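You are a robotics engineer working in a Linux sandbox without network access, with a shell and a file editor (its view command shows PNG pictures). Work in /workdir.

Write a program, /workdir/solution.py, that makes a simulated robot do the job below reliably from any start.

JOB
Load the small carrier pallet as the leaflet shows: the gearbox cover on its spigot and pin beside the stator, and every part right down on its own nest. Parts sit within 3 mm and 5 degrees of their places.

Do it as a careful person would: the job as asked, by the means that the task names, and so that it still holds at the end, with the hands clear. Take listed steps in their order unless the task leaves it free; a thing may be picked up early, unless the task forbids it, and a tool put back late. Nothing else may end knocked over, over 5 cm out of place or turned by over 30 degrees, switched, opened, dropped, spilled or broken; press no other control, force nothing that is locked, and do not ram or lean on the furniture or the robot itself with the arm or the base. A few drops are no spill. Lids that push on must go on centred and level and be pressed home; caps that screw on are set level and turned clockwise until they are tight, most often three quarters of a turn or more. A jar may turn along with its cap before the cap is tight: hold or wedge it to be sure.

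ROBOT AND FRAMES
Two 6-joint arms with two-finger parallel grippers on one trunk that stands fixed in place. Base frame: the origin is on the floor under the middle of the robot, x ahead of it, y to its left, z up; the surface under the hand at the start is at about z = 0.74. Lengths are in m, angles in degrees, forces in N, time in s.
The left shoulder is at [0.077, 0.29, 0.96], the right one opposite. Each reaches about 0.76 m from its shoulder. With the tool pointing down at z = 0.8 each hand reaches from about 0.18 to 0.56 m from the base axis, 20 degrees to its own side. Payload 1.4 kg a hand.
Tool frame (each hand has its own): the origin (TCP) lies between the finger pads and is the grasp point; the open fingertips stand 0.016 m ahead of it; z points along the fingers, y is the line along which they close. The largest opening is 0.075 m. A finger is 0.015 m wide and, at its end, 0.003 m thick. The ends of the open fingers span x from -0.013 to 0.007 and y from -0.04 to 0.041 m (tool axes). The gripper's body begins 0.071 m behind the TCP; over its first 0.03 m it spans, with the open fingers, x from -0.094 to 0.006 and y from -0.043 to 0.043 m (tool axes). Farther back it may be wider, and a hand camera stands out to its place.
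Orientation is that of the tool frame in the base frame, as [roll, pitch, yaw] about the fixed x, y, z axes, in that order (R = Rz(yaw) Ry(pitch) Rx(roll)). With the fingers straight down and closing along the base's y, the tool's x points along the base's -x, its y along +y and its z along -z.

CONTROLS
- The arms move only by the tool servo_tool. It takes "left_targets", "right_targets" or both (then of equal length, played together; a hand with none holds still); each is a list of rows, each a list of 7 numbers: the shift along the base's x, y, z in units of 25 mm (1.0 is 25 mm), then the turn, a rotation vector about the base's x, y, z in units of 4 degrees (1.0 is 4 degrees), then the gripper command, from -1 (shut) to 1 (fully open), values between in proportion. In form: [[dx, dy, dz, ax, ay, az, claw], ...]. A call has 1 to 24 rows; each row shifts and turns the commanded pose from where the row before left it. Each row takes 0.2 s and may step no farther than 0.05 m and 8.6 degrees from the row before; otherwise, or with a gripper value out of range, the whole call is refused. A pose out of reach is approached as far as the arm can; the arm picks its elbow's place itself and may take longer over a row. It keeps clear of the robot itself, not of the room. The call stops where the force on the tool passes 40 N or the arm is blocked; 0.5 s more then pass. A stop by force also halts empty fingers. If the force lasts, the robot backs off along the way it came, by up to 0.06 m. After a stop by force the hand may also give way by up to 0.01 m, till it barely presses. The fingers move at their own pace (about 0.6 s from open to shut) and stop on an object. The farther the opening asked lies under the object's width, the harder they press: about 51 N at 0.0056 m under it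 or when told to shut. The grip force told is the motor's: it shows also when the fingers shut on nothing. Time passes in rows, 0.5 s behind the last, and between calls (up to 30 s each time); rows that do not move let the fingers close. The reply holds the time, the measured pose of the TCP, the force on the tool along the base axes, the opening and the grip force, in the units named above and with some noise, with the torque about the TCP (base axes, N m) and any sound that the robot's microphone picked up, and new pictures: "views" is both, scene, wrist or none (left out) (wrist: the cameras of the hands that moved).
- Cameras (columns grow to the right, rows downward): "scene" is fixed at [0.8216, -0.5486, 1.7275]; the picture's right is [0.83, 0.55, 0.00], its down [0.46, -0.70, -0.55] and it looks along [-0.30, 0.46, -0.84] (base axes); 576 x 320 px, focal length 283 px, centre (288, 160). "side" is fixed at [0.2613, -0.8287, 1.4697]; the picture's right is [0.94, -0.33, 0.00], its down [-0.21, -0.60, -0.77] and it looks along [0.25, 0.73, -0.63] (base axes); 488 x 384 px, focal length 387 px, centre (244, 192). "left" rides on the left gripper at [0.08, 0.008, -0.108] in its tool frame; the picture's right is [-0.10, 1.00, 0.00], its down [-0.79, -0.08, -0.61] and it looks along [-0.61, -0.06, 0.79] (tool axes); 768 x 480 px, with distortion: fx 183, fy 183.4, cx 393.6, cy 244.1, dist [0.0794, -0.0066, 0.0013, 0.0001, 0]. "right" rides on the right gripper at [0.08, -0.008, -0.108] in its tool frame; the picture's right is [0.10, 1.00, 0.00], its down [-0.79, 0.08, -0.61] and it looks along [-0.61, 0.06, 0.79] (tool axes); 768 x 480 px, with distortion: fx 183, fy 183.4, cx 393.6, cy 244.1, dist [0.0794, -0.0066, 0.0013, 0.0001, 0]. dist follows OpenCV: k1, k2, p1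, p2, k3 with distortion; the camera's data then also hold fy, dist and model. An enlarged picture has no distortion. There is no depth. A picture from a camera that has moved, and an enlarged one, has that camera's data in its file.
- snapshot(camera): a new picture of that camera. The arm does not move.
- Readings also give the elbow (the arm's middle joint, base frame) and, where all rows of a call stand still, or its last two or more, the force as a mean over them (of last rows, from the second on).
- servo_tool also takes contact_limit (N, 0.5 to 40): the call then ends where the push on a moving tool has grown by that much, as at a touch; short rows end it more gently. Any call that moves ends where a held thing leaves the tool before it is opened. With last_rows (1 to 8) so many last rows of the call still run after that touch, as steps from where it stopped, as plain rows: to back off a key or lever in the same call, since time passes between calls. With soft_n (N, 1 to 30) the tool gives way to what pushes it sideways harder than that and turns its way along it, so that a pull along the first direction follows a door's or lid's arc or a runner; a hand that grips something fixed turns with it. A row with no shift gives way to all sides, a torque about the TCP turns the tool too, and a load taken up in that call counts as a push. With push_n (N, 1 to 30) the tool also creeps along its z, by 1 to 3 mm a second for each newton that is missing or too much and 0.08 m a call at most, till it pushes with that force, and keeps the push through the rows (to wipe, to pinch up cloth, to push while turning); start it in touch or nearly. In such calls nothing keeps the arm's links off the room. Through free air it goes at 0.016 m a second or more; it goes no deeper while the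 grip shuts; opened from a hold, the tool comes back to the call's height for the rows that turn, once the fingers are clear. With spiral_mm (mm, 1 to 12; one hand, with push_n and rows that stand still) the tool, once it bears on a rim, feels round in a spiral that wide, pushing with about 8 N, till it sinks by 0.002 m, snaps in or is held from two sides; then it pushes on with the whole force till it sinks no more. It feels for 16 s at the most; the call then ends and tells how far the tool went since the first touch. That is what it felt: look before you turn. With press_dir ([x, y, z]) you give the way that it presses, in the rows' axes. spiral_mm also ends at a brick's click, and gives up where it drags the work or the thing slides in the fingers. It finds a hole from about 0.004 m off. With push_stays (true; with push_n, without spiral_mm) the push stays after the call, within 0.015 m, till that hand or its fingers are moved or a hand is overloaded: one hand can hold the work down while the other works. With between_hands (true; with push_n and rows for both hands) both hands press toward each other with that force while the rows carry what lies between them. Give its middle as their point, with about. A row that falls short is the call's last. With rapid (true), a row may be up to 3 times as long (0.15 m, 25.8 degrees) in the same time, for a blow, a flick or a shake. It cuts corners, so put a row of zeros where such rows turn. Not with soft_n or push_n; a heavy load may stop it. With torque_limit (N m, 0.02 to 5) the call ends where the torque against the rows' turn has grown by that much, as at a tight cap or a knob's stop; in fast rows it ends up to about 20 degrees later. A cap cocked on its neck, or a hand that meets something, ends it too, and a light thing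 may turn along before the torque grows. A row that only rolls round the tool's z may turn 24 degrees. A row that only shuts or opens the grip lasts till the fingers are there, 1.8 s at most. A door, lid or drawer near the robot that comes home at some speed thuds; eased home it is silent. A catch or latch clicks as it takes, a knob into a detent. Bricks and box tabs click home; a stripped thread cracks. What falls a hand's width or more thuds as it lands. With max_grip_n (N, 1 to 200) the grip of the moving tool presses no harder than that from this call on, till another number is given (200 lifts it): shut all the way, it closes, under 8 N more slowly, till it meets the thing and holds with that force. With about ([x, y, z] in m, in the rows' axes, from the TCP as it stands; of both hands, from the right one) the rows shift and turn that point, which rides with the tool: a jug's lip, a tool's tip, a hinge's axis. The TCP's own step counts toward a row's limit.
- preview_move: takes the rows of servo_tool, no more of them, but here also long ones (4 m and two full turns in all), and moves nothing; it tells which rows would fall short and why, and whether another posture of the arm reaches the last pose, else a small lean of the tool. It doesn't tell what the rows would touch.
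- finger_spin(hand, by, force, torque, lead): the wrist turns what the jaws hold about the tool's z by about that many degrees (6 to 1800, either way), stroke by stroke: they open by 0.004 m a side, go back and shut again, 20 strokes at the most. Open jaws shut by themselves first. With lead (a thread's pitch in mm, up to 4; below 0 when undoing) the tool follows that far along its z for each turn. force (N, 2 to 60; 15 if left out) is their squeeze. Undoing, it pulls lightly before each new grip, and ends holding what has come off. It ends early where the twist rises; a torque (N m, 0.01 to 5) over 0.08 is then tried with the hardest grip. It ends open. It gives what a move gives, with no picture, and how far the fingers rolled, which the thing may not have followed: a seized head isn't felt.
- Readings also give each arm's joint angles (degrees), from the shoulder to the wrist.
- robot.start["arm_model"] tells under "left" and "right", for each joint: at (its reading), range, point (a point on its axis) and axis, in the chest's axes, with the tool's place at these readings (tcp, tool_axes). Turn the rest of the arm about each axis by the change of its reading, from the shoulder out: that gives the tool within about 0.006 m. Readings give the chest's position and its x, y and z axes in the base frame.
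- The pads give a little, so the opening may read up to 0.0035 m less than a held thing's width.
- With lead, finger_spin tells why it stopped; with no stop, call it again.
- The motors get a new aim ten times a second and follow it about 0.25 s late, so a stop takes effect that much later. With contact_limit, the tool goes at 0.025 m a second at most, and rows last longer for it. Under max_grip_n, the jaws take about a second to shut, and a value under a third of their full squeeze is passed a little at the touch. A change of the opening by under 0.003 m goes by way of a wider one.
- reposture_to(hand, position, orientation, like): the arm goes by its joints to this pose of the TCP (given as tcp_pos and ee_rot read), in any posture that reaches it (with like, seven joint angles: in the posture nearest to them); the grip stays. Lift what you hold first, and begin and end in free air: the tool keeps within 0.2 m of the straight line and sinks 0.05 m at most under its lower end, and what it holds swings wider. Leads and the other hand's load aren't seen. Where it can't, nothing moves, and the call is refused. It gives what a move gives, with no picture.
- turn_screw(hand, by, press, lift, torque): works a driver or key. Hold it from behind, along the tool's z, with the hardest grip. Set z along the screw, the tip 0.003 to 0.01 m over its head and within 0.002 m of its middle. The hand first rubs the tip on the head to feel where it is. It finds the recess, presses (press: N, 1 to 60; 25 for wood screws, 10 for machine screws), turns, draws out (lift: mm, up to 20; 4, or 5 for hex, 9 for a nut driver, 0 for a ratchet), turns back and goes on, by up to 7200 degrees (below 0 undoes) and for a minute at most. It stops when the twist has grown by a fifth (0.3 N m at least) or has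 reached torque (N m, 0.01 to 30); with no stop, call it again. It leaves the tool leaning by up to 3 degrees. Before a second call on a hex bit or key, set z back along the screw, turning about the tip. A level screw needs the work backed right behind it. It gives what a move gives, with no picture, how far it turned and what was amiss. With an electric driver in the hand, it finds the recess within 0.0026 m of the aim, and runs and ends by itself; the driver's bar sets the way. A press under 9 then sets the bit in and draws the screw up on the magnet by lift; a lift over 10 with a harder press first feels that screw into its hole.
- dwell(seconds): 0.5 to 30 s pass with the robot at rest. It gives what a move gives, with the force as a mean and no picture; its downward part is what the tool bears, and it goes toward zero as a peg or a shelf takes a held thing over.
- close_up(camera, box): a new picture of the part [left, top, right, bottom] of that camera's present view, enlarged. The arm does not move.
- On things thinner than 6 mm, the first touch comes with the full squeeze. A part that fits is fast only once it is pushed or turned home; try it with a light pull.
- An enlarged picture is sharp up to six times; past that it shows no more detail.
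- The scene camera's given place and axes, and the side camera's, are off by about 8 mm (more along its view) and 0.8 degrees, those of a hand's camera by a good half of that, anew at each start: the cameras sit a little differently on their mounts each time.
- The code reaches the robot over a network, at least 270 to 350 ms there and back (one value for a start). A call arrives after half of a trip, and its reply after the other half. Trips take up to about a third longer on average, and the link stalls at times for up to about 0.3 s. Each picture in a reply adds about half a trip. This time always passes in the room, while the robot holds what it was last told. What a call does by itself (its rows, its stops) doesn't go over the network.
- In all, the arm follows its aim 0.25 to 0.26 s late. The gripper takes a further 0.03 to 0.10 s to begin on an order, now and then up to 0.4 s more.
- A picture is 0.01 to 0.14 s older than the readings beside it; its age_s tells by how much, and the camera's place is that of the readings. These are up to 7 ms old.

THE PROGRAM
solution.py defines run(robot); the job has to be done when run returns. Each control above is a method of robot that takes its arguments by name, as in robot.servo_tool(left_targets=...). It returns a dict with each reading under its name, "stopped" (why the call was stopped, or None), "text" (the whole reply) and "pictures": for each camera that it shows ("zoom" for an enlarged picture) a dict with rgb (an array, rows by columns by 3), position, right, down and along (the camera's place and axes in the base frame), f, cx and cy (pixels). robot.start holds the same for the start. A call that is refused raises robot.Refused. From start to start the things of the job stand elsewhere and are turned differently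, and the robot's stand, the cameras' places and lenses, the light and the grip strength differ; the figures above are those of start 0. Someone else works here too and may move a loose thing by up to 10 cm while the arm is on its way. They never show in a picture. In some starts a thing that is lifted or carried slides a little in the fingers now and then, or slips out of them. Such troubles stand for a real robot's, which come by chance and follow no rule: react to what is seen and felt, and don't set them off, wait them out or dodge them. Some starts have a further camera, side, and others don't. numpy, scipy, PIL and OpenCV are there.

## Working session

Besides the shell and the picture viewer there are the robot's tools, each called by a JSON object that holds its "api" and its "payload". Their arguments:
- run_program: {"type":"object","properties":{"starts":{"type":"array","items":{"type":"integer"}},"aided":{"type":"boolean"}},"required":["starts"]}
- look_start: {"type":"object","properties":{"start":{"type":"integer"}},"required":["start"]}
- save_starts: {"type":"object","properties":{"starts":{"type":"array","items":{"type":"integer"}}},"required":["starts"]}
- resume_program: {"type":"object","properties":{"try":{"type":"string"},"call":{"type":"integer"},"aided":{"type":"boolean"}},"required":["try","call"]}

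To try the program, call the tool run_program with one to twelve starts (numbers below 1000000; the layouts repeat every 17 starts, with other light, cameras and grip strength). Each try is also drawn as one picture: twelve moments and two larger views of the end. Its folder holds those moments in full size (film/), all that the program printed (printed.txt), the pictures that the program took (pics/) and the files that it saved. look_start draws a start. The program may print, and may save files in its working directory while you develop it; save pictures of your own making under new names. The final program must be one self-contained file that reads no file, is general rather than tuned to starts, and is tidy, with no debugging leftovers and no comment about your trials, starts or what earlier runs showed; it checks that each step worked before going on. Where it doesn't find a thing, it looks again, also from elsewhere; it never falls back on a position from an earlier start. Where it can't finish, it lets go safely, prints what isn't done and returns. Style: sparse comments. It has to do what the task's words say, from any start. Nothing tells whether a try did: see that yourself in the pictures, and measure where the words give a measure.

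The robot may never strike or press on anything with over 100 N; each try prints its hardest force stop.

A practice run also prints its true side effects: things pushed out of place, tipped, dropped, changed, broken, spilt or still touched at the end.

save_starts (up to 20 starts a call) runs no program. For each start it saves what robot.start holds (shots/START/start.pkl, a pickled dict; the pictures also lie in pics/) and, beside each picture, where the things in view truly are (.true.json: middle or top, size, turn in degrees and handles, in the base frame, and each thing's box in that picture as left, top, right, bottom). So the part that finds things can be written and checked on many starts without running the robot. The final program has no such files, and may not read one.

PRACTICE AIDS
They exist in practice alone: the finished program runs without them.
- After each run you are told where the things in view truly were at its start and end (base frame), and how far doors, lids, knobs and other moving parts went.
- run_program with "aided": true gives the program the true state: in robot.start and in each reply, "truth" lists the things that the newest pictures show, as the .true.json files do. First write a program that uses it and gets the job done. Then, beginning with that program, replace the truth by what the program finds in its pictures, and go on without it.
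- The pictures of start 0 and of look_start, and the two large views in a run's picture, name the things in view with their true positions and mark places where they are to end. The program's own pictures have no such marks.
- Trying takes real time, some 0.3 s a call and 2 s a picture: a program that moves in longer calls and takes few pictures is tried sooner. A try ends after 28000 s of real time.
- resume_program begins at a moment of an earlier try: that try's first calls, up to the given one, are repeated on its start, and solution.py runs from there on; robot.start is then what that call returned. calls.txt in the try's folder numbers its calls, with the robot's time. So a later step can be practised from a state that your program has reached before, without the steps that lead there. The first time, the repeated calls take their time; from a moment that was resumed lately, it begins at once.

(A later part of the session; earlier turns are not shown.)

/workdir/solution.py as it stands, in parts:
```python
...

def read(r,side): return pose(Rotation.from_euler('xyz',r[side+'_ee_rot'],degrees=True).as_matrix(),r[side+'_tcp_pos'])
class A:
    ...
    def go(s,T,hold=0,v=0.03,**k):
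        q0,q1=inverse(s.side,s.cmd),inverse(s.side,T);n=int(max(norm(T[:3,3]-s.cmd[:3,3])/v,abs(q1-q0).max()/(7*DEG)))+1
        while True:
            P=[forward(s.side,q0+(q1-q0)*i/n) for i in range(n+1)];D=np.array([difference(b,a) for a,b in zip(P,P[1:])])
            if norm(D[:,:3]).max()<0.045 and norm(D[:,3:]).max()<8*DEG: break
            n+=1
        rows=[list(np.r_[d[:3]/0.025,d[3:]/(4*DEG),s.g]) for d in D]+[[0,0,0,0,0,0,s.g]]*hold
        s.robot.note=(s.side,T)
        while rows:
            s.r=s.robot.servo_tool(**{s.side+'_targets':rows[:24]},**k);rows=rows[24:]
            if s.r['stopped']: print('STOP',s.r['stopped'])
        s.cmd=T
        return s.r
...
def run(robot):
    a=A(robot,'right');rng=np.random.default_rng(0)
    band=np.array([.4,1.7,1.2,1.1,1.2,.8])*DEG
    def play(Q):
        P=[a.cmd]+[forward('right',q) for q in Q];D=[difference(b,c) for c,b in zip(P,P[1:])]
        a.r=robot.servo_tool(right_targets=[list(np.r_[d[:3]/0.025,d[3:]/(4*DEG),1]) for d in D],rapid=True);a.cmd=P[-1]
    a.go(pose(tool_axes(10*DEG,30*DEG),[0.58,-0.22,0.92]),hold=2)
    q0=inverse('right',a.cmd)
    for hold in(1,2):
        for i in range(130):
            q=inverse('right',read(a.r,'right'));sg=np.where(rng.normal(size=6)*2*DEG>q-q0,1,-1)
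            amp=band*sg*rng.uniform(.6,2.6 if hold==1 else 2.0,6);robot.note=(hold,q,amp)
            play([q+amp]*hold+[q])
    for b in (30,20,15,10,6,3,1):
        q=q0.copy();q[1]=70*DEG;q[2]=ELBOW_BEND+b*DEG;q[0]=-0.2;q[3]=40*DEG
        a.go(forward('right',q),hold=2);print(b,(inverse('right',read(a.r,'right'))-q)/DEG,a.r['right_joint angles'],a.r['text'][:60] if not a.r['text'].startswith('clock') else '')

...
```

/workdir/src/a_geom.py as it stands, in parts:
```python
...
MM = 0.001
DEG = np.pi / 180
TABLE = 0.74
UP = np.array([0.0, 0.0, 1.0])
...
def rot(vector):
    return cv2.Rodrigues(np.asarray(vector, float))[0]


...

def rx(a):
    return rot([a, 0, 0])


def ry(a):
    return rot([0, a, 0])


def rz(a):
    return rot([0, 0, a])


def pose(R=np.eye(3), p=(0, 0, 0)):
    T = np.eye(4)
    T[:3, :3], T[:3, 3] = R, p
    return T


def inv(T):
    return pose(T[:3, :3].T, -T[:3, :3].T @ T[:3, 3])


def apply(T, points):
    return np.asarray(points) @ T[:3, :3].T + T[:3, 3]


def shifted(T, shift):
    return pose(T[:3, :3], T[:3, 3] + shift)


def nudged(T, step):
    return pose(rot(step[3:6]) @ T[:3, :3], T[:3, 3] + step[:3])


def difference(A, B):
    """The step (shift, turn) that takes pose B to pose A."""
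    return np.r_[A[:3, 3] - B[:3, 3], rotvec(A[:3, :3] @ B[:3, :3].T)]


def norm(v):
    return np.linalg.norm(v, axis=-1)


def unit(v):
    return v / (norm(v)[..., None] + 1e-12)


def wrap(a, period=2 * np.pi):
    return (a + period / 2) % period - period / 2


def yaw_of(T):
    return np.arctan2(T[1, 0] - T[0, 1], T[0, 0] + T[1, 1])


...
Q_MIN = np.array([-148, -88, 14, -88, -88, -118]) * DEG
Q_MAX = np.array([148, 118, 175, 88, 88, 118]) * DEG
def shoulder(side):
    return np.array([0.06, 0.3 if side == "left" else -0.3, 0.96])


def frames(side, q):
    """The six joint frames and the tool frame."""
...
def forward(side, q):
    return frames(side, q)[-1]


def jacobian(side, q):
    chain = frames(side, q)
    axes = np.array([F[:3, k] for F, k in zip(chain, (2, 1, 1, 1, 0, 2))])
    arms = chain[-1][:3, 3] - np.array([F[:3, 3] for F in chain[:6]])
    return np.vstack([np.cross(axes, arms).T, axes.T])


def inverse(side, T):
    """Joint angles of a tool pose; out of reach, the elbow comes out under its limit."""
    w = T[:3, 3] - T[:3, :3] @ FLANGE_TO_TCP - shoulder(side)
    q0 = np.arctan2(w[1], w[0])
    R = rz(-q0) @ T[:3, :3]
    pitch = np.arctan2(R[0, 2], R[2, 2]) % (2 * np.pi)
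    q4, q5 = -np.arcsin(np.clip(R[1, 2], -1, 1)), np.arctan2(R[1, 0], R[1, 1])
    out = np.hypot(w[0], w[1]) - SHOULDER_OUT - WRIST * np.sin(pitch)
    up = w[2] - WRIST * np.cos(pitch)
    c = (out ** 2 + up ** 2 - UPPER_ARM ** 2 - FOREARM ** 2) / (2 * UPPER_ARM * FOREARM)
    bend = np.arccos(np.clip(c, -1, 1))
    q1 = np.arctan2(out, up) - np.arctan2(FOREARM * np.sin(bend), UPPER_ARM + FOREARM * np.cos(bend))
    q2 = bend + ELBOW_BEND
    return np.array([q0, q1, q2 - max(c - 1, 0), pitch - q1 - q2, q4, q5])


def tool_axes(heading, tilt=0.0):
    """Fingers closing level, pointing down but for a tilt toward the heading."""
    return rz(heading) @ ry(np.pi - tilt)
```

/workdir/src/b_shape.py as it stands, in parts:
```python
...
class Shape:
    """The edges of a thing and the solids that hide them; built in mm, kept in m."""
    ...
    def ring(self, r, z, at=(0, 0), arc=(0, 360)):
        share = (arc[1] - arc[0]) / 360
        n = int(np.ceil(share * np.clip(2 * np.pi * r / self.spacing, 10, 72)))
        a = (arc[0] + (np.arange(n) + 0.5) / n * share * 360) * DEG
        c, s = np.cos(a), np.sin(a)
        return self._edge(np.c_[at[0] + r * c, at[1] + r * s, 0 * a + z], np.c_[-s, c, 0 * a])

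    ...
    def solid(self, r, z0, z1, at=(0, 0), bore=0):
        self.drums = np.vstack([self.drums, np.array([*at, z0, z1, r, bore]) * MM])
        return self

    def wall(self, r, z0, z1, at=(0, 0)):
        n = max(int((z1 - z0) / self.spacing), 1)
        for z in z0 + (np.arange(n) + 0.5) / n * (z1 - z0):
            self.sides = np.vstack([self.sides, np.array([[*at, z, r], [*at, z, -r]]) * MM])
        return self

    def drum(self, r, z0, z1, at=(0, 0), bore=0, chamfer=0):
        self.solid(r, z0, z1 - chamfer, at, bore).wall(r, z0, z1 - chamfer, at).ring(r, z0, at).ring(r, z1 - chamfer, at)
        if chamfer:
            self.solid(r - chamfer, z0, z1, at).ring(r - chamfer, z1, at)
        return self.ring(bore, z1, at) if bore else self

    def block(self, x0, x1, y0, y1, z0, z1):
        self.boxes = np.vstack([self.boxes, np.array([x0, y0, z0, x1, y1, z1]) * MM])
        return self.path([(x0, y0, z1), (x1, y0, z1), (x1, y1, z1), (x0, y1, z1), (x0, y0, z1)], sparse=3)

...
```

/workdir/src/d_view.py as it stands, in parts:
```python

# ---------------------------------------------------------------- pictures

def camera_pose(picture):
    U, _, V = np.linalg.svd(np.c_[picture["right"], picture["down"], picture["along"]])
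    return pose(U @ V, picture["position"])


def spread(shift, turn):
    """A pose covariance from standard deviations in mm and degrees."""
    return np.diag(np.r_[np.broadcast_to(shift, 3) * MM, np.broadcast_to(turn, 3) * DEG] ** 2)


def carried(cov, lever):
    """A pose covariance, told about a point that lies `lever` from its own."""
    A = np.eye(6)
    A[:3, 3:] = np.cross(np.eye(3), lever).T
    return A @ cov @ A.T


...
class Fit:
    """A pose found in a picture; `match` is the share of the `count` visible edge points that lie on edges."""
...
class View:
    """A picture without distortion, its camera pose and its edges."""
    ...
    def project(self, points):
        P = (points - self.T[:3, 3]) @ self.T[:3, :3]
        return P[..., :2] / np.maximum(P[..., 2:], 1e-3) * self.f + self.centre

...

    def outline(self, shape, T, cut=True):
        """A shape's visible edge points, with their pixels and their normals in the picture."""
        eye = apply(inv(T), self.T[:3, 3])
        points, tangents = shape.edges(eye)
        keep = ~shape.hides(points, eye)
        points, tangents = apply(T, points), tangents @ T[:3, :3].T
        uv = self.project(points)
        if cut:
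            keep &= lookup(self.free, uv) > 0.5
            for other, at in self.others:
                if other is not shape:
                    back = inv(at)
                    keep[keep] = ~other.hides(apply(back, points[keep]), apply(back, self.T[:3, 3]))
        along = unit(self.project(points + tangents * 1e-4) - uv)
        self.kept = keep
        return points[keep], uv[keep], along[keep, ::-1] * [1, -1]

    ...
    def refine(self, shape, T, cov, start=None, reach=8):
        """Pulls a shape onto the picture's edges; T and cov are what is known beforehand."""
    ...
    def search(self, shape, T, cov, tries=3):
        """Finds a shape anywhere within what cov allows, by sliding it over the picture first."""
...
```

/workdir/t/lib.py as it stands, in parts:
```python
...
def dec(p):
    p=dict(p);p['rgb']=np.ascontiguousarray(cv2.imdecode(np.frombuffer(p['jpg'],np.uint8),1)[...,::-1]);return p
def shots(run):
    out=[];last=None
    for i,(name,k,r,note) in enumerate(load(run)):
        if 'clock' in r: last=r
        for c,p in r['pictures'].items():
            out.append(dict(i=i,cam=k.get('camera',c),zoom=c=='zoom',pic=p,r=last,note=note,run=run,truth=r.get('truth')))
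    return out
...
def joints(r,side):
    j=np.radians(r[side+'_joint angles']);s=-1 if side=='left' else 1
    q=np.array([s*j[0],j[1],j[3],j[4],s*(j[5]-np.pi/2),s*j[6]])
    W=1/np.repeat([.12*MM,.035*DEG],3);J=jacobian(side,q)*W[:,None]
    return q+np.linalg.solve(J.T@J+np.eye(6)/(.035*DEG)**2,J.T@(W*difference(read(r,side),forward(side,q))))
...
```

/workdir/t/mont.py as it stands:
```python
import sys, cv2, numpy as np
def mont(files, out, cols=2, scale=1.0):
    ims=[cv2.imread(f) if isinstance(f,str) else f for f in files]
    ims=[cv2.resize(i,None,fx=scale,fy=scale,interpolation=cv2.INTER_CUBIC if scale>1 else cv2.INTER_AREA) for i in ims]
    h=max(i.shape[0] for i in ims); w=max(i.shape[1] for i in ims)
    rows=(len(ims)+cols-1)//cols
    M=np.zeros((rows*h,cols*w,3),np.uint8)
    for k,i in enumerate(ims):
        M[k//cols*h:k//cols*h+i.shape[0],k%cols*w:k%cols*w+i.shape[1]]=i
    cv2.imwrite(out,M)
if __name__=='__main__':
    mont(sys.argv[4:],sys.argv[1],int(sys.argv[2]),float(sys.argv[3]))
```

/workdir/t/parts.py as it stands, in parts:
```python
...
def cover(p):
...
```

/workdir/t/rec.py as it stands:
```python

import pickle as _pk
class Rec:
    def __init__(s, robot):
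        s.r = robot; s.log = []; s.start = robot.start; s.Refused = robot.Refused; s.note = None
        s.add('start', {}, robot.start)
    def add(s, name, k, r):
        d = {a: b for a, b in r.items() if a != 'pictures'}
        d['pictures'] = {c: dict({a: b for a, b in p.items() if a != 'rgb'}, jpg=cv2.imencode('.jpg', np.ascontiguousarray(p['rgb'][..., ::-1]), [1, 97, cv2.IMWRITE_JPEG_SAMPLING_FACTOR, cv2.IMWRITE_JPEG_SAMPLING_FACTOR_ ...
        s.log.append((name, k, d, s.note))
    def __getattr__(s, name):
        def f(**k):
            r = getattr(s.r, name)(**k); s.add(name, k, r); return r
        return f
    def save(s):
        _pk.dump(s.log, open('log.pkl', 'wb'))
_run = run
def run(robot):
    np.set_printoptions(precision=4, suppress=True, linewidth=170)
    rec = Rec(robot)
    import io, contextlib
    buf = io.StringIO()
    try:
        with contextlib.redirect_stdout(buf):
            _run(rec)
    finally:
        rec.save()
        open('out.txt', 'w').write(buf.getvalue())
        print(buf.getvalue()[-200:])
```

View /workdir/t/a.png

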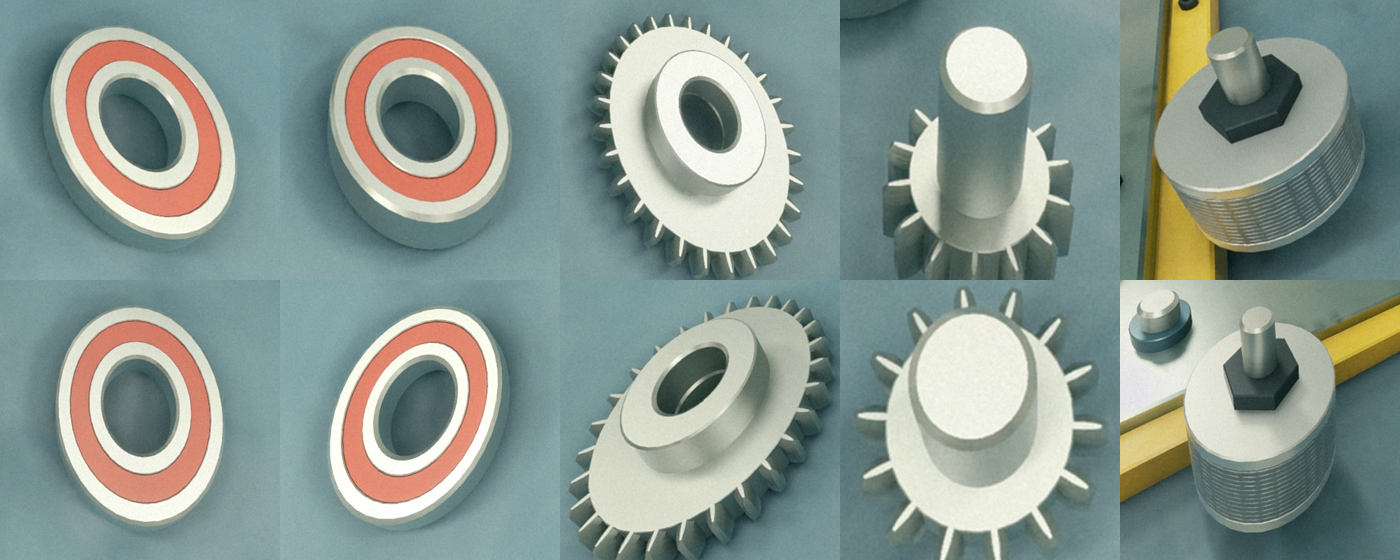

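```bash
cd /workdir && cat > src/c_models.py <<'E'


# ------------------------------------------------------------------ models

PLATE = 20
# Nests in mm: place, pad radius, pad top, spigot radius (a cup's bore), spigot top, chamfer.
NESTS = {"cover": ((68.7, 105.05), 23.8, 35.2, 9.55, 50.7, 3), "stator": ((68.7, -104.9), 47.8, 24.4, 28.4, 35.8, 3),
         "rotor": ((-83, -69.95), 17.9, 39, 8.1, 0, 0), "gear": ((-51, 8.1), 15.9, 27.2, 7.43, 43.7, 2),
         "shield": ((-75, 118.1), 25.8, 31.2, 6.9, 43.75, 2), "wide bearing": ((-49.1, -147.9), 14.9, 27.3, 9.96, 38.75, 2),
         "narrow bearing": ((-113, -147.95), 11.9, 27.4, 7.46, 36.7, 2), "pinion": ((-114.9, 8.1), 15.9, 35, 6.1, 0, 0),
         "pin": ((44.05, 7), 8.7, 35.3, 2.15, 44.8, 2)}
RAILS = [(-109.8, 109.8, 191, 206.7), (-109.8, 109.8, -206.7, -191), (145.7, 159.5, -60.4, 60.4), (-159.5, -145.7, -60.4, 60.4)]


def pallet_shape():
    s = Shape(3).block(-144.7, 144.7, -188.6, 188.6, 0, PLATE)
    for at, pad, seat, radius, top, chamfer in NESTS.values():
        s.drum(pad, PLATE, seat, at, bore=0 if top else radius)
        if top:
            s.drum(radius, seat, top, at, chamfer=chamfer)
    for at in (125.35, 125.66), (26.1, 147.8):
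        s.drum(6.8, PLATE, 35.1, at)
    for rail in RAILS:
        s.block(*rail, 0, 13.8)
    for a in -1, 1:
        for b in -1, 0, 1:
            s.drum(3.56, PLATE, 23.6, (b * 133.4, a * 178.2))
        for b in -1, 1:
            s.drum(3.56, 13.8, 17.3, (b * 84.5, a * 198.7)).drum(3.56, 13.8, 17.3, (a * 152, b * 40))
    return s


def lugged_rim(s, radius, z, lugs, tip, half):
    """A round rim with pointed lugs, which are listed counter-clockwise."""
    angles = np.unwrap([np.arctan2(y, x) for x, y in lugs + lugs[:1]]) / DEG
    for lug, a, b in zip(np.array(lugs), angles, angles[1:]):
        ends = []
        for way in -1, 1:
            foot = radius * heading((a + way * half) * DEG)[:2]
            turn = bearing_of(foot - lug) - way * np.arccos(tip / norm(foot - lug))
            s.path([(*foot, z), (*(lug + tip * heading(turn)[:2]), z)])
            ends.append(a + wrap(turn - a * DEG) / DEG)
        s.ring(tip, z, lug, ends).ring(radius, z, arc=(a + half, b - half))


def cover_shape():
    s = Shape().solid(59, 0, 18).solid(40, 0, 25).solid(28, 0, 18, (-22, -75)).solid(24, 0, 18, (0, -82))
    s.solid(24, 0, 18, (-34, -45)).drum(19.9, 29.2, 45, bore=16.4).ring(4.2, 24.6, (-25.1, -97.7))
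    for at in [(65.3, -7), (51.6, -40.5), (29.4, -109.1), (-25, -107.7), (-55.1, -85.2), (-61.2, -26.9), (-59.8, 26.8),
               (-36.5, 54.6), (-2.1, 65.6), (33, 56.8), (58.1, 30.7)]:
        s.drum(5.4, 0.5, 18, at, bore=1.8)
    s.ring(10.1, 21.6, (5.7, -81), (-85, 95)).ring(10.1, 21.6, (-27.4, -83), (95, 275))
    for y in -10.1, 10.1:
        s.path([(5.7, y - 81, 21.6), (-27.4, y - 83, 21.6)])
    return s.path([(-20, 19.7, 29.3), (-55.5, 19.7, 29.3), (-55.5, -18.8, 29.3), (-20, -18.8, 29.3)])


def stator_shape():
    s = Shape().solid(53.5, 0, 40, bore=29).solid(56, 37, 41, bore=29).wall(54.5, 0, 37).ring(44, 41)
    lugs = [(54.5, -43.3), (32.4, 59.6), (-51.6, 38.2), (-46.7, -58.7)]
    lugged_rim(s, 56, 41, lugs, 3.3, 14.5)
    for lug in lugs:
        s.solid(3, 37, 41, lug)
    for z in 2.8, 10.6, 19.6, 28.6:
        s.ring(54.5, z)
    for a in np.arange(6) * 60 - 3.5:
        s.ring(1.2, 41, 50.3 * heading(a * DEG)[:2]).ring(48.1, 41, arc=(a + 11, a + 49)).ring(51.2, 41, arc=(a + 11, a + 49))
    return s


def shield_shape():
    s = Shape().solid(51, 0, 15.2).drum(15.1, 13.7, 32, bore=7.4).ring(42.8, 15.5)
    lugs = [(59.1, -15.7), (28, 48.8), (-35.3, 49.8), (-55.7, 7.6), (-34.9, -50), (32.6, -45.8)]
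    lugged_rim(s, 51.5, 15.7, lugs, 3.7, 10.7)
    lugged_rim(s, 51.2, 1.9, lugs, 3.7, 10.7)
    for lug in np.array(lugs):
        s.ring(3.6, 16.1, lug).solid(3.7, 0, 15.2, lug).solid(7, 0, 15.2, lug * (1 - 6 / norm(lug)))
    return s


def rotor_shape():
    return Shape(2).drum(8, 0, 23.1).drum(27, 23.1, 56.3).solid(11.5, 56.3, 64.5).drum(6, 64.5, 84, chamfer=1)


def gear_shape():
    return Shape(2).solid(29, 0, 11).ring(24.5, 13).drum(14.3, 13, 26, bore=7.6)


def pinion_shape():
    return Shape(1.5).drum(5.9, 0, 15).solid(15, 16, 31).solid(11.2, 15, 34).ring(11.2, 34).drum(6.8, 34, 60, chamfer=1)


def bearing_shape(radius, height, *rings):
    s = Shape(2).drum(radius, 0.7, height)
    for r in rings:
        s.ring(r, height)
    return s


FINGER = np.array([[8.2, 21.3, -50], [8, 6.4, -13.6], [7.7, 1.75, 14], [6.5, 1.5, 15.7], [5.8, -0.1, 16.1], [-8, -0.2, 15],
                   [-48.1, 1.8, -32]])


def fingers_shape(width):
    s = Shape(2)
    for side in -1, 1:
        s.path((FINGER + [0, width / 2 / MM, 0]) * [1, side, 1])
    return s
E
python3 - <<'E'
s=open('/workdir/src/a_geom.py').read()
s=s.replace('''def yaw_of(T):''','''def heading(a):
    return np.array([np.cos(a), np.sin(a), 0])


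def bearing_of(v):
    return np.arctan2(v[1], v[0])


def yaw_of(T):''')
s=s.replace('''def tool_axes(heading, tilt=0.0):
    """Fingers closing level, pointing down but for a tilt toward the heading."""
    return rz(heading) @ ry(np.pi - tilt)''','''def tool_axes(yaw, tilt=0.0):
    """Fingers closing level, pointing down but for a tilt toward the yaw's heading."""
    return rz(yaw) @ ry(np.pi - tilt)''')
s=s.replace('''def rx(a):
    return rot([a, 0, 0])''','''def rx(a):
    return rot([a, 0, 0])''')
s=s.replace('''def jacobian(side, q):
    chain = frames(side, q)
    axes = np.array([F[:3, k] for F, k in zip(chain, (2, 1, 1, 1, 0, 2))])
    arms = chain[-1][:3, 3] - np.array([F[:3, 3] for F in chain[:6]])
    return np.vstack([np.cross(axes, arms).T, axes.T])
''','''def jacobian(side, q, point=(0, 0, 0)):
    chain = frames(side, q)
    axes = np.array([F[:3, k] for F, k in zip(chain, (2, 1, 1, 1, 0, 2))])
    levers = apply(chain[-1], point) - np.array([F[:3, 3] for F in chain[:6]])
    return np.vstack([np.cross(axes, levers).T, axes.T])


def weight_torques(side, q):
    """The torques that the links' weights put on the joints."""
    chain = frames(side, q)[:6]
    masses = np.array([0, 1.3, 1.0, 0.45, 0.37, 0.7])
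    middles = np.array([apply(F, c) for F, c in zip(chain, np.c_[[0, 0, -0.05, 0, 0, 0], np.zeros(6), [0, 0.13, 0.12, 0.05, 0.03, 0.08]])])
    moments = np.array([masses[j:] @ (middles[j:] - chain[j][:3, 3]) for j in range(6)])
    axes = np.array([F[:3, k] for F, k in zip(chain, (2, 1, 1, 1, 0, 2))])
    return 9.81 * (moments[:, 0] * axes[:, 1] - moments[:, 1] * axes[:, 0])
''')
open('/workdir/src/a_geom.py','w').write(s)
s=open('/workdir/src/d_view.py').read()
s=s.replace('''def spread(shift, turn):''','''def pixels(picture, T, points):
    """Where points show in a camera's whole, perhaps distorted picture."""
    P = apply(inv(T), points)
    xy = P[..., :2] / np.maximum(P[..., 2:], 0.01)
    k1, k2 = picture.get("dist", (0, 0))[:2]
    r2 = np.minimum((xy * xy).sum(-1, keepdims=True), 6)
    return xy * (1 + k1 * r2 + k2 * r2 * r2) * picture["f"] + [picture["cx"], picture["cy"]]


def spread(shift, turn):''')
open('/workdir/src/d_view.py','w').write(s)
E
cat > src/e_arm.py <<'E'


# --------------------------------------------------------------------- arms

STIFFNESS = np.array([80, 80, 80, 10, 10, 10.0])
DRAG = np.array([0.3, 1.4, 1.1, 1.3, 1.1, 0.85]) * DEG
BODY = np.array([[x, y, z] for x in (-94, 6) for y in (-50, 50) for z in (-71, -101)]) * MM


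class Hitch(Exception):
    """A step did not go as planned."""


class Arm:
    """One arm, with a running estimate of how its true pose differs from its readings."""

    def __init__(self, robot, side):
        self.robot, self.side = robot, side
        self.lens = robot.start["pictures"][side]
        self.read(robot.start)
        self.aim, self.claw, self.load = self.q, 1.0, (0.0, np.zeros(3))
        self.given_mount = inv(forward(side, self.q)) @ camera_pose(self.lens)
        # Joint offsets, flex per torque, the shoulder's pose, the camera's mount.
        self.x = np.r_[np.zeros(6), np.array([0.15, -0.3, 0.7, 1.1]) * DEG, np.zeros(12)]
        self.P = np.diag(np.r_[np.array([2, 3, 3, 3, 2, 2, 0.2, 0.3, 0.8, 0.8]) * DEG, np.array([15, 15, 6]) * MM,
                               np.array([0.7, 1, 1.5]) * DEG, np.full(3, 4 * MM), np.full(3, 0.4 * DEG)] ** 2)
        self.kicks = np.tile(np.array([1.0, 2.6, 1.5, 1.6, 1.7, 1.5]) * DEG, (2, 1))

    def read(self, reply):
        R = Rotation.from_euler("xyz", reply[self.side + "_ee_rot"], degrees=True).as_matrix()
        j, sign = np.radians(reply[self.side + "_joint angles"]), -1 if self.side == "left" else 1
        q = np.array([sign * j[0], j[1], j[3], j[4], sign * (j[5] - np.pi / 2), sign * j[6]])
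        weights = np.repeat([5.0, 1.0], 3)
        J = jacobian(self.side, q) * weights[:, None]
        miss = weights * difference(pose(R, reply[self.side + "_tcp_pos"]), forward(self.side, q))
        self.q = q + np.linalg.solve(J.T @ J + np.eye(6), J.T @ miss)
        self.width = reply[self.side + "_width"]

    # The model of the true pose.

    def torques(self, q):
        weight, middle = self.load
        return -weight * jacobian(self.side, q, middle)[2] if weight else np.zeros(6)

    def bends(self, q, x):
        return x[:6] + np.r_[0, x[6:10], 0] * (weight_torques(self.side, q) + self.torques(q))

    def base(self, x):
        return nudged(pose(p=shoulder(self.side)), x[10:16]) @ pose(p=-shoulder(self.side))

    def tool(self, q=None, x=None):
        q, x = self.q if q is None else q, self.x if x is None else x
        return self.base(x) @ forward(self.side, q + self.bends(q, x))

    def mount(self, x=None):
        return nudged(self.given_mount, (self.x if x is None else x)[16:])

    def camera(self, q=None, x=None):
        return self.tool(q, x) @ self.mount(x)

    def solve(self, T):
        true = inverse(self.side, inv(self.base(self.x)) @ T)
        return true - self.bends(true - self.bends(true, self.x), self.x)

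    def learn(self, view, shape, T, cov, camera=None, least=0.35):
        """Finds a shape whose pose is T within cov, and corrects the model by where it shows."""
        camera = camera or (lambda x: self.camera(view.q, x))

        def slopes(x):
            now = camera(x)
            return np.array([difference(now @ inv(camera(x + e)) @ T, T) for e in np.eye(len(x)) * 1e-5]).T / 1e-5

        view.T = camera(self.x)
        J = slopes(self.x)
        cov = cov + carried(spread(0.4, 0.1), T[:3, 3] - view.T[:3, 3])
        fit = view.search(shape, T, J @ self.P @ J.T + cov)
        if fit.match < least:
            return fit
        fit = view.refine(shape, fit.T, spread(30, 20), reach=2.5)
        seen, x = inv(view.T) @ fit.T, self.x
        for _ in range(3):
            J = slopes(x)
            gain = self.P @ J.T @ np.linalg.inv(J @ self.P @ J.T + cov + 4 * fit.cov)
            x = self.x + gain @ (difference(camera(x) @ seen, T) + J @ (x - self.x))
        self.x, self.P = x, self.P - gain @ J @ self.P
        self.P = (self.P + self.P.T) / 2
        view.T = camera(x)
        return Fit(view.T @ seen, fit.cov, fit.match, fit.count)

    def learn_fingers(self):
        self.grip(1.0)
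        shape = fingers_shape(self.width)
        view = self.look(apply(self.tool(), shape.points[shape.points[:, 2] > -0.03]), 0.012, masked=False)
        return self.learn(view, shape, np.eye(4), spread(0.3, 0.2), self.mount)

    def look(self, points, margin=0.01, masked=True):
        """An enlarged picture of these points from the hand's camera."""
        size = np.array(self.lens["rgb"].shape[1::-1])
        around = np.asarray(points)[:, None] + np.vstack([np.eye(3), -np.eye(3)]) * margin
        uv = pixels(self.lens, self.camera(), around.reshape(-1, 3))
        low = np.clip(uv.min(0), [0.16 * size[0], 0], size * [0.74, 0.7])
        high = np.clip(uv.max(0), low + [70, 45], size * [0.86, 0.85])
        picture = self.robot.close_up(camera=self.side, box=[int(v) for v in (*low, *high)])["pictures"]["zoom"]
        miss = difference(camera_pose(picture) @ inv(self.given_mount), forward(self.side, self.q))
        J = jacobian(self.side, self.q)
        self.q = self.q + np.linalg.solve(J.T @ J + 1e-4 * np.eye(6), J.T @ miss)
        view = View(picture, self.camera())
        view.q = self.q
        if masked:
            finger = np.vstack([FINGER, [[-8, 3.5, 15], [-75, 0, -62], [-75, 22, -62], [8, 24, -66], [8, 0, -66]]]) * MM
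            for corners in BODY, *[(finger + [0, self.width / 2, 0]) * [1, side, 1] for side in (-1, 1)]:
                view.cover(apply(self.tool(), corners), 1.2 * MM)
        return view

    # Moving.

    def play(self, aims, **options):
        """Sends joint aims as rows; tells whether they all ran."""
        for first in range(0, len(aims), 24):
            batch = np.clip(aims[first:first + 24], Q_MIN, Q_MAX)
            poses = [forward(self.side, q) for q in [self.aim, *batch]]
            rows = [[*(difference(b, a) / np.repeat([0.025, 4 * DEG], 3)), self.claw] for a, b in zip(poses, poses[1:])]
            reply = self.robot.servo_tool(**{self.side + "_targets": np.array(rows).tolist()}, **options)
            self.aim = batch[-1]
            self.read(reply)
            if reply["stopped"] or "out of reach" in reply["text"]:
                print("STOP", reply["stopped"], reply["text"][:300])  # DEV
                return False
        return True

    def glide(self, corners, pace=0.02, **options):
        """Moves through joint postures, aiming past them by what friction and the load take."""
        path = [self.q]
        for q in corners:
            step = difference(forward(self.side, q), forward(self.side, path[-1]))
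            n = int(max(norm(step[:3]), 0.25 * norm(step[3:]), 0.3 * abs(q - path[-1]).max()) / pace) + 1
            path += list(np.linspace(path[-1], q, n + 1)[1:])
        path = np.array(path[:-1] + [0.3 * path[-2] + 0.7 * path[-1], path[-1]])
        way = np.diff(path, axis=0)
        lead = DRAG * np.clip(way / (0.05 * abs(way).max(1, keepdims=True) + 1e-9), -1, 1)
        return self.play([q + d - self.torques(q) / STIFFNESS for q, d in zip(path[1:], lead)], rapid=True, **options)

    def settle(self, T, point=(0, 0, 0), within=(0.7, 0.7, 1.5, 1, 1, 1), tries=12):
        """Taps the joints until a point of the tool is within so many mm and degrees of where T has it."""
        scale = np.array(within) * np.repeat([MM, DEG], 3)
        ease = np.array([0.2, 0.4, 0.25, 0.6, 0.6, 0.8]) * DEG * 4
        for n in range(tries + 1):
            miss = difference(T @ pose(p=point), self.tool() @ pose(p=point)) / scale
            if abs(miss).max() < 1 or n == tries:
                print("  settle", n, miss * within)  # DEV
                return abs(miss).max()
            J = jacobian(self.side, self.q, point) / scale[:, None]
            step = np.linalg.solve(J.T @ J + np.diag(ease ** -2), J.T @ miss)
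            step *= norm((J * step).T) > 0.35
            before, sign, which = self.q, np.sign(step), ((step > 0) * 1, range(6))
            rest = before + step - self.torques(before) / STIFFNESS
            self.play([rest + sign * (self.kicks[which] + np.minimum(1.5 * abs(step), 1.5 * DEG)), rest], rapid=True)
            short = abs(step) - (self.q - before) * sign
            self.kicks[which] += abs(sign) * np.clip(short / (abs(step) + 0.1 * DEG), -1.5, 1) * 0.45 * DEG
            self.kicks = np.clip(self.kicks, 0, 5 * DEG)

    def grip(self, claw):
        if claw != self.claw:
            self.claw = claw
            self.play([self.aim] * 2)
E
python3 - <<'E'
s=open('/workdir/src/d_view.py').read()
s=s.replace('''    def outline(self''','''    def cover(self, corners, margin):
        """Leaves the hull of these corners out of all fits."""
        pairs = np.array([a + (b - a) * t for a in corners for b in corners for t in (0, 0.25, 0.5)])
        pairs = pairs[(pairs - self.T[:3, 3]) @ self.T[:3, 2] > 0.02]
        hull = cv2.convexHull(self.project(pairs).round().astype(np.int32))
        cv2.fillConvexPoly(self.free, hull, 0)
        cv2.polylines(self.free, [hull], True, 0, int(2 * margin * self.scale(corners.mean(0))) + 3)

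    def outline(self''')
open('/workdir/src/d_view.py','w').write(s)
E
cat > t/e2.py <<'E'

def truth(robot):
    return {t['name']:t for t in robot.start['truth']}
def overlook(arm,p,far=0.36,side=0.0):
    d=p-shoulder(arm.side);yaw=bearing_of(d)+side
    for view in np.arange(10,70,5)*DEG:
        eye=p+far*(UP*np.cos(view)-heading(yaw)*np.sin(view));R=tool_axes(yaw,view-12*DEG)
        q=arm.solve(pose(R,eye-R@arm.given_mount[:3,3]))
        if (q>Q_MIN+6*DEG).all() and (q<Q_MAX-3*DEG).all(): return q
def run(robot):
    t=truth(robot)['small carrier pallet'];P=pose(rz((t['yaw']+90)*DEG),[*t['centre'][:2],TABLE]);pal=pallet_shape()
    arms=[Arm(robot,s) for s in('left','right')]
    park=lambda a:a.glide([np.array([50 if a.side=='left' else -50,-5,95,80,0,0])*DEG],.035)
    for a in arms:
        park(a);f=a.learn_fingers();print('fingers',f.match,a.x[16:19]/MM);a.grip(-.9)
    for a,s in zip(arms,(1,-1)):
        for p in ([(-.03,.05*s),(0.12,.38*s),(-.17,.36*s),(-.22,0.1*s)]):
            w=apply(P,[*p,0]);q=overlook(a,w)
            if q is None: print('none',p);continue
            a.glide([q],.035);print(p,(a.q-q)/DEG,a.tool()[:3,3])
            robot.note=('pallet',a.side);v=a.look(apply(P,pal.points[::20]),.02);f=a.learn(v,pal,P,spread(.01,.01));print('  ',f.match,f.count,difference(f.T,P)/np.repeat([MM,DEG],3))
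            robot.note=('survey',a.side,a.camera(),a.tool(),a.width,P);v=a.look(w[None]+np.array([[x,y,0] for x in(-.15,.15) for y in(-.2,.2)])@P[:3,:3].T)
        for i in range(8):
            T=pose(tool_axes(-s*.3,(i%4)*.25),shoulder(a.side)+heading(-s*.3)*(.42+.055*(i%4))-UP*.05)
            a.glide([a.solve(shifted(T,UP*.04))]);a.glide([a.solve(T)],.008);print(difference(T,a.tool())/np.repeat([MM,DEG],3));a.settle(T)
        park(a)
E
cat > t/mk.sh <<'E'
cd /workdir; cat src/*.py "$@" t/rec.py > solution.py; python3 -c "import ast;ast.parse(open('solution.py').read())"
E
sed -i 's/precision=4/precision=2/' t/rec.py; sh t/mk.sh t/e2.py
```

```text
(no output)
```

{"api": "run_program", "payload": {"starts": [3,6], "aided": true}}

```text
start 3: the program ran to its end; ended at 201 s after 124 calls; force stops 0; side effects: none; picture: runs/010_start3/film.png
truly, at the start (base frame, m): small gearbox cover middle [0.691, 0.372, 0.763], turned -20.0 degrees; small wound stator middle [0.746, -0.344, 0.762], turned -17.0 degrees; small end shield middle [0.484, 0.449, 0.756], turned 78.0 degrees; small drive gear middle [0.451, -0.288, 0.753], turned -41.0 degrees; pinion shaft middle [0.34, -0.387, 0.781], turned 93.0 degrees; finished rotor middle [0.561, -0.176, 0.768], turned -4.0 degrees; wide sealed bearing middle [0.332, -0.175, 0.747], turned 102.0 degrees; narrow sealed bearing middle [0.33, -0.398, 0.745], turned 51.0 degrees; small carrier pallet middle [0.57, 0.05, 0.766], turned -90.0 degrees
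truly, at the end (base frame, m): small gearbox cover middle [0.691, 0.372, 0.763], turned -20.0 degrees; small wound stator middle [0.746, -0.344, 0.762], turned -17.0 degrees; small end shield middle [0.484, 0.449, 0.756], turned 78.0 degrees; small drive gear middle [0.451, -0.288, 0.753], turned -41.0 degrees; pinion shaft middle [0.34, -0.387, 0.781], turned 93.0 degrees; finished rotor middle [0.561, -0.176, 0.768], turned -4.0 degrees; wide sealed bearing middle [0.332, -0.175, 0.747], turned 102.0 degrees; narrow sealed bearing middle [0.33, -0.398, 0.745], turned 51.0 degrees
  0.92  0.1  -0.21 -0.03]
[ 2.11  0.48  7.68  0.37 -1.26  0.03]
  settle 5 [-0.13  0.17 -0.42 -0.03  0.02  0.07]
[ 1.44  0.01 -3.58 -0.15 -0.09  0.11]
  settle 5 [-0.05 -0.46  1.19 -0.1  -0.17  0.08]

start 6: the program ran to its end; ended at 216 s after 135 calls; force stops 0; side effects: none; picture: runs/010_start6/film.png
truly, at the start (base frame, m): small gearbox cover middle [0.68, 0.312, 0.763], turned 9.0 degrees; small wound stator middle [0.723, -0.399, 0.762], turned -82.0 degrees; small end shield middle [0.426, 0.239, 0.756], turned 62.0 degrees; small drive gear middle [0.313, -0.269, 0.753], turned 67.0 degrees; pinion shaft middle [0.281, -0.371, 0.77], turned -24.0 degrees; finished rotor middle [0.453, -0.366, 0.766], turned 91.0 degrees; wide sealed bearing middle [0.521, -0.532, 0.747], turned -68.0 degrees; narrow sealed bearing middle [0.413, -0.285, 0.745], turned -148.0 degrees; small carrier pallet middle [0.57, -0.05, 0.766], turned -90.0 degrees
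truly, at the end (base frame, m): small gearbox cover middle [0.68, 0.312, 0.763], turned 9.0 degrees; small wound stator middle [0.723, -0.399, 0.762], turned -82.0 degrees; small end shield middle [0.426, 0.239, 0.756], turned 62.0 degrees; small drive gear middle [0.313, -0.269, 0.753], turned 67.0 degrees; pinion shaft middle [0.281, -0.371, 0.77], turned -24.0 degrees; finished rotor middle [0.453, -0.366, 0.766], turned 91.0 degrees; wide sealed bearing middle [0.521, -0.532, 0.747], turned -68.0 degrees; narrow sealed bearing middle [0.413, -0.285, 0.745], turned -148.0 degrees
 -0.56 -0.03  0.15  0.02]
[ 2.82  0.28  9.09  0.33 -1.29  0.06]
  settle 6 [ 0.57 -0.35 -0.33  0.   -0.25  0.13]
[ 2.43 -0.1   2.92  0.02 -0.67  0.06]
  settle 2 [-0.51 -0.42 -0.37 -0.17  0.19  0.21]
```

```bash
cd /workdir && cat runs/010_start3/out.txt; grep -c . runs/010_start6/out.txt; grep -E "settle|STOP|fing" runs/010_start6/out.txt
```

```text
fingers 0.9144234918513119 [ 8.27 -1.74 -2.86]
fingers 0.8780657355247737 [-3.04 -0.22  1.87]
(-0.03, 0.05) [ 0.07  0.12  0.   -0.24  0.58 -0.66] [0.47 0.12 0.97]
   0.7223168355678302 1400 [ 0.03 -0.    0.   -0.   -0.02  0.  ]
(0.12, 0.38) [-0.11  0.01  0.09  0.04 -0.43  1.07] [0.58 0.4  0.96]
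   0.6762344450001244 398 [0.5  0.79 0.91 0.04 0.23 0.24]
(-0.17, 0.36) [-0.23  0.71 -0.13  0.08 -0.25  0.12] [0.42 0.41 0.98]
   0.7164146717450114 1465 [ 0.14  0.13  0.28 -0.01 -0.04  0.07]
(-0.22, 0.1) [ 0.22  0.41  0.3  -0.42 -0.21 -0.05] [0.36 0.14 0.98]
   0.7546827601611115 988 [ 0.29 -1.12  0.41 -0.31 -0.34 -0.13]
[ 0.5   1.66  5.96 -0.4  -0.52  0.27]
  settle 4 [-0.59  0.58  0.64 -0.06  0.2   0.05]
[ 0.97  0.39  6.45 -0.24 -0.75  0.01]
  settle 1 [-0.35 -0.3  -0.97  0.12  0.31 -0.2 ]
[ 1.13  0.26  7.66 -0.2  -0.82  0.05]
  settle 1 [ 0.11  0.2   1.16 -0.    0.05 -0.01]
[ 0.46  0.45 -1.04  0.24  0.25 -0.03]
  settle 0 [ 0.46  0.45 -1.04  0.24  0.25 -0.03]
[ 0.86 -0.73  7.63 -0.43 -0.81  0.21]
  settle 5 [-0.21 -0.56 -0.38 -0.14 -0.11  0.03]
[ 1.25 -0.06  6.37 -0.37 -0.98 -0.01]
  settle 2 [ 0.5   0.24  0.4   0.05  0.14 -0.  ]
[ 1.04  0.18  6.33 -0.22 -0.8  -0.11]
  settle 7 [ 0.15 -0.43 -0.94  0.02 -0.1  -0.21]
[-1.05  0.86 -2.6   0.07 -0.16 -0.02]
  settle 1 [ 0.16  0.51 -0.87 -0.08 -0.33 -0.07]
(-0.03, -0.05) [ 0.05  0.16 -0.84 -0.81 -1.1   0.95] [ 0.48 -0.02  0.98]
   0.7294790113324751 1459 [ 0.    0.02  0.    0.01 -0.   -0.01]
(0.12, -0.38) [ 0.27  0.99 -0.05  0.41  0.21  0.35] [ 0.58 -0.31  0.95]
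   0.7083468918445296 713 [ 1.17 -0.42  0.1   0.01 -0.01 -0.19]
(-0.17, -0.36) [-0.2   0.04  0.37 -0.06  0.43  0.13] [ 0.39 -0.3   0.98]
   0.7279817867738029 1530 [-0.81  0.63 -0.52 -0.05 -0.06  0.12]
(-0.22, -0.1) [-0.01 -0.08  0.3   0.05  0.04 -0.12] [ 0.34 -0.05  0.98]
   0.7321493968066082 1005 [-0.83  0.37 -0.08  0.23 -0.09  0.09]
[ 2.48  0.54  7.63  0.56 -1.07  0.03]
  settle 5 [ 0.16 -0.34  0.27 -0.09  0.18  0.11]
[ 1.05 -0.61  4.87  0.07 -0.94  0.14]
  settle 5 [ 0.37 -0.57  0.78  0.1  -0.2  -0.19]
[ 1.75  0.44  9.58  0.35 -1.43 -0.05]
  settle 8 [-0.25 -0.22 -1.13 -0.09  0.07  0.03]
[ 1.32  0.23 -1.62 -0.06 -0.15  0.07]
  settle 4 [ 0.52 -0.28  0.46  0.02 -0.33  0.09]
[ 0.95  0.18  5.83  0.39 -0.97 -0.15]
  settle 4 [ 0.25  0.12 -0.57  0.16 -0.22 -0.2 ]
[ 1.21  0.57  7.77  0.34 -1.19 -0.09]
  settle 3 [ 0.52  0.53  0.92  0.1  -0.21 -0.03]
[ 2.11  0.48  7.68  0.37 -1.26  0.03]
  settle 5 [-0.13  0.17 -0.42 -0.03  0.02  0.07]
[ 1.44  0.01 -3.58 -0.15 -0.09  0.11]
  settle 5 [-0.05 -0.46  1.19 -0.1  -0.17  0.08]
50
fingers 0.8858610651086662 [-1.02  2.31 -2.81]
fingers 0.8922424909768939 [-2.48  4.74  3.15]
  settle 8 [ 0.43 -0.34  0.71 -0.04 -0.04  0.16]
  settle 2 [ 0.62 -0.45  1.4   0.03 -0.14  0.07]
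  settle 2 [ 0.12 -0.25  0.19 -0.13 -0.25 -0.04]
  settle 1 [-0.32  0.55 -0.84  0.14  0.19 -0.06]
  settle 7 [ 0.12  0.16 -1.37  0.09  0.01  0.16]
  settle 3 [ 0.57  0.28  0.89  0.09 -0.07  0.12]
  settle 3 [-0.17 -0.16 -1.42  0.07 -0.07 -0.04]
  settle 0 [ 0.69 -0.37 -1.48  0.12 -0.14 -0.04]
  settle 7 [-0.49 -0.42  0.89 -0.03  0.05 -0.16]
  settle 7 [ 0.49  0.02 -0.68 -0.03  0.15 -0.03]
  settle 2 [ 0.43 -0.41 -0.23 -0.13  0.29  0.05]
  settle 6 [ 0.38  0.26  1.47 -0.06 -0.26  0.21]
  settle 4 [ 0.56  0.55  0.75 -0.02  0.19 -0.08]
  settle 11 [ 0.24 -0.07 -0.56 -0.03  0.15  0.02]
  settle 6 [ 0.57 -0.35 -0.33  0.   -0.25  0.13]
  settle 2 [-0.51 -0.42 -0.37 -0.17  0.19  0.21]
```

```bash
cd /workdir && cat > t/v3.py <<'E'
exec(open('/workdir/t/lib.py').read())
S=[s for s in shots(sys.argv[1]) if s['note'] and s['note'][0]=='survey']
print([s['pic']['f'] for s in S])
mont([dec(S[int(i)]['pic'])['rgb'][...,::-1] for i in sys.argv[2:]],'t/a.png',2,.85)
E
python3 t/v3.py 010_start3 1 2 5 6
```

```text
[375.9, 333.3, 387.4, 365.0, 399.7, 327.1, 391.7, 372.8]
```

View /workdir/t/a.png

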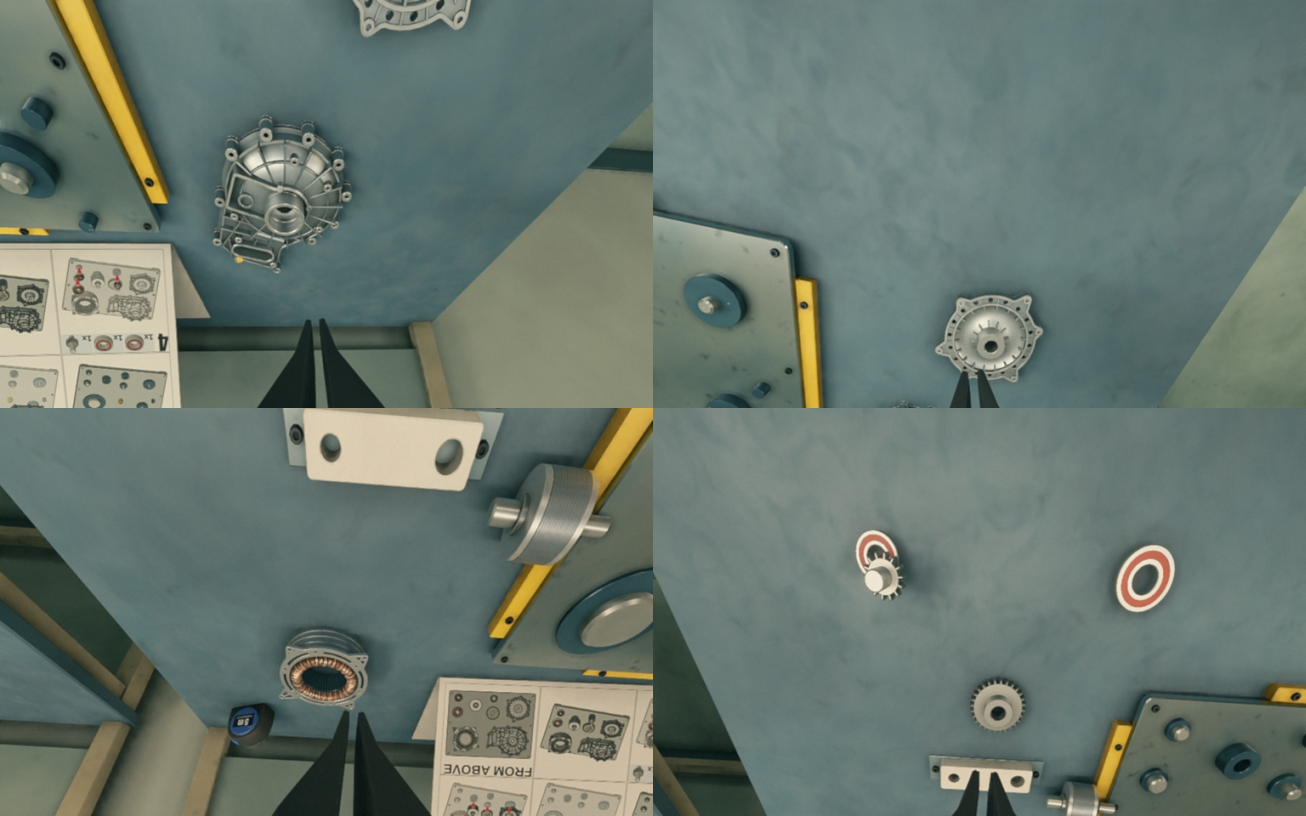

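```bash
cd /workdir && cat > t/v4.py <<'E'
exec(open('/workdir/t/lib.py').read())
S=[s for s in shots('010_start3') if s['note'] and s['note'][0]=='survey']
def ray(i,u,v):
    p=S[i]['pic'];T=S[i]['note'][2];return T[:3,3],unit(T[:3,:3]@[(u/.85-p['cx'])/p['f'],(v/.85-p['cy'])/p['f'],1])
def tri(*R):
    A=sum(np.eye(3)-np.outer(d,d) for o,d in R);b=sum((np.eye(3)-np.outer(d,d))@o for o,d in R);return np.linalg.solve(A,b)
def onz(r,z): return r[0]+r[1]*(z-r[0][2])/r[1][2]
print(tri(ray(5,330,40),ray(6,954-653,777-408)),tri(ray(5,449,49),ray(6,1019-653,781-408)),tri(ray(5,296,26),ray(6,935-653,768-408)),tri(ray(5,307,70),ray(6,940-653,788-408)),tri(ray(5,468,83),ray(6,1032-653,793-408)))
for z in(.765,):
  print([onz(ray(5,u,v),z) for u,v in((330,40),(449,49),(307,70),(468,83),(482,4))])
print([onz(ray(5,u,v),.744) for u,v in((289,56),(485,72),(504,5),(296,26),(484,41))])
print('leaf',[onz(ray(1,u,v),.74) for u,v in((173,243),(0,238),(210,319))],[onz(ray(5,u,v),.74) for u,v in((440,269),(650,277),(412,331))],[onz(ray(1,181,407),z) for z in (.8,.85,.9)])
print('table',[onz(ray(1,u,v),.74) for u,v in((432,322),(652,102))],[onz(ray(5,u,v),.74) for u,v in((207,320),(0,72))])
E
python3 t/v4.py
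```

```text
[ 0.536 -0.332  0.758] [ 0.537 -0.255  0.757] [ 0.536 -0.357  0.741] [ 0.55  -0.348  0.763] [ 0.553 -0.236  0.759]
[array([ 0.534, -0.332,  0.765]), array([ 0.534, -0.258,  0.765]), array([ 0.549, -0.348,  0.765]), array([ 0.55 , -0.239,  0.765]), array([ 0.515, -0.246,  0.765])]
[array([ 0.55 , -0.363,  0.744]), array([ 0.551, -0.223,  0.744]), array([ 0.52 , -0.226,  0.744]), array([ 0.535, -0.356,  0.744]), array([ 0.536, -0.231,  0.744])]
leaf [array([0.75 , 0.238, 0.74 ]), array([0.752, 0.039, 0.74 ]), array([0.945, 0.241, 0.74 ])] [array([ 0.767, -0.184,  0.74 ]), array([0.757, 0.112, 0.74 ]), array([ 0.959, -0.178,  0.74 ])] [array([1.416, 0.054, 0.8  ]), array([1.193, 0.128, 0.85 ]), array([0.97 , 0.202, 0.9  ])]
table [array([0.952, 0.689, 0.74 ]), array([0.565, 0.689, 0.74 ])] [array([ 0.961, -0.594,  0.74 ]), array([ 0.573, -0.589,  0.74 ])]
```

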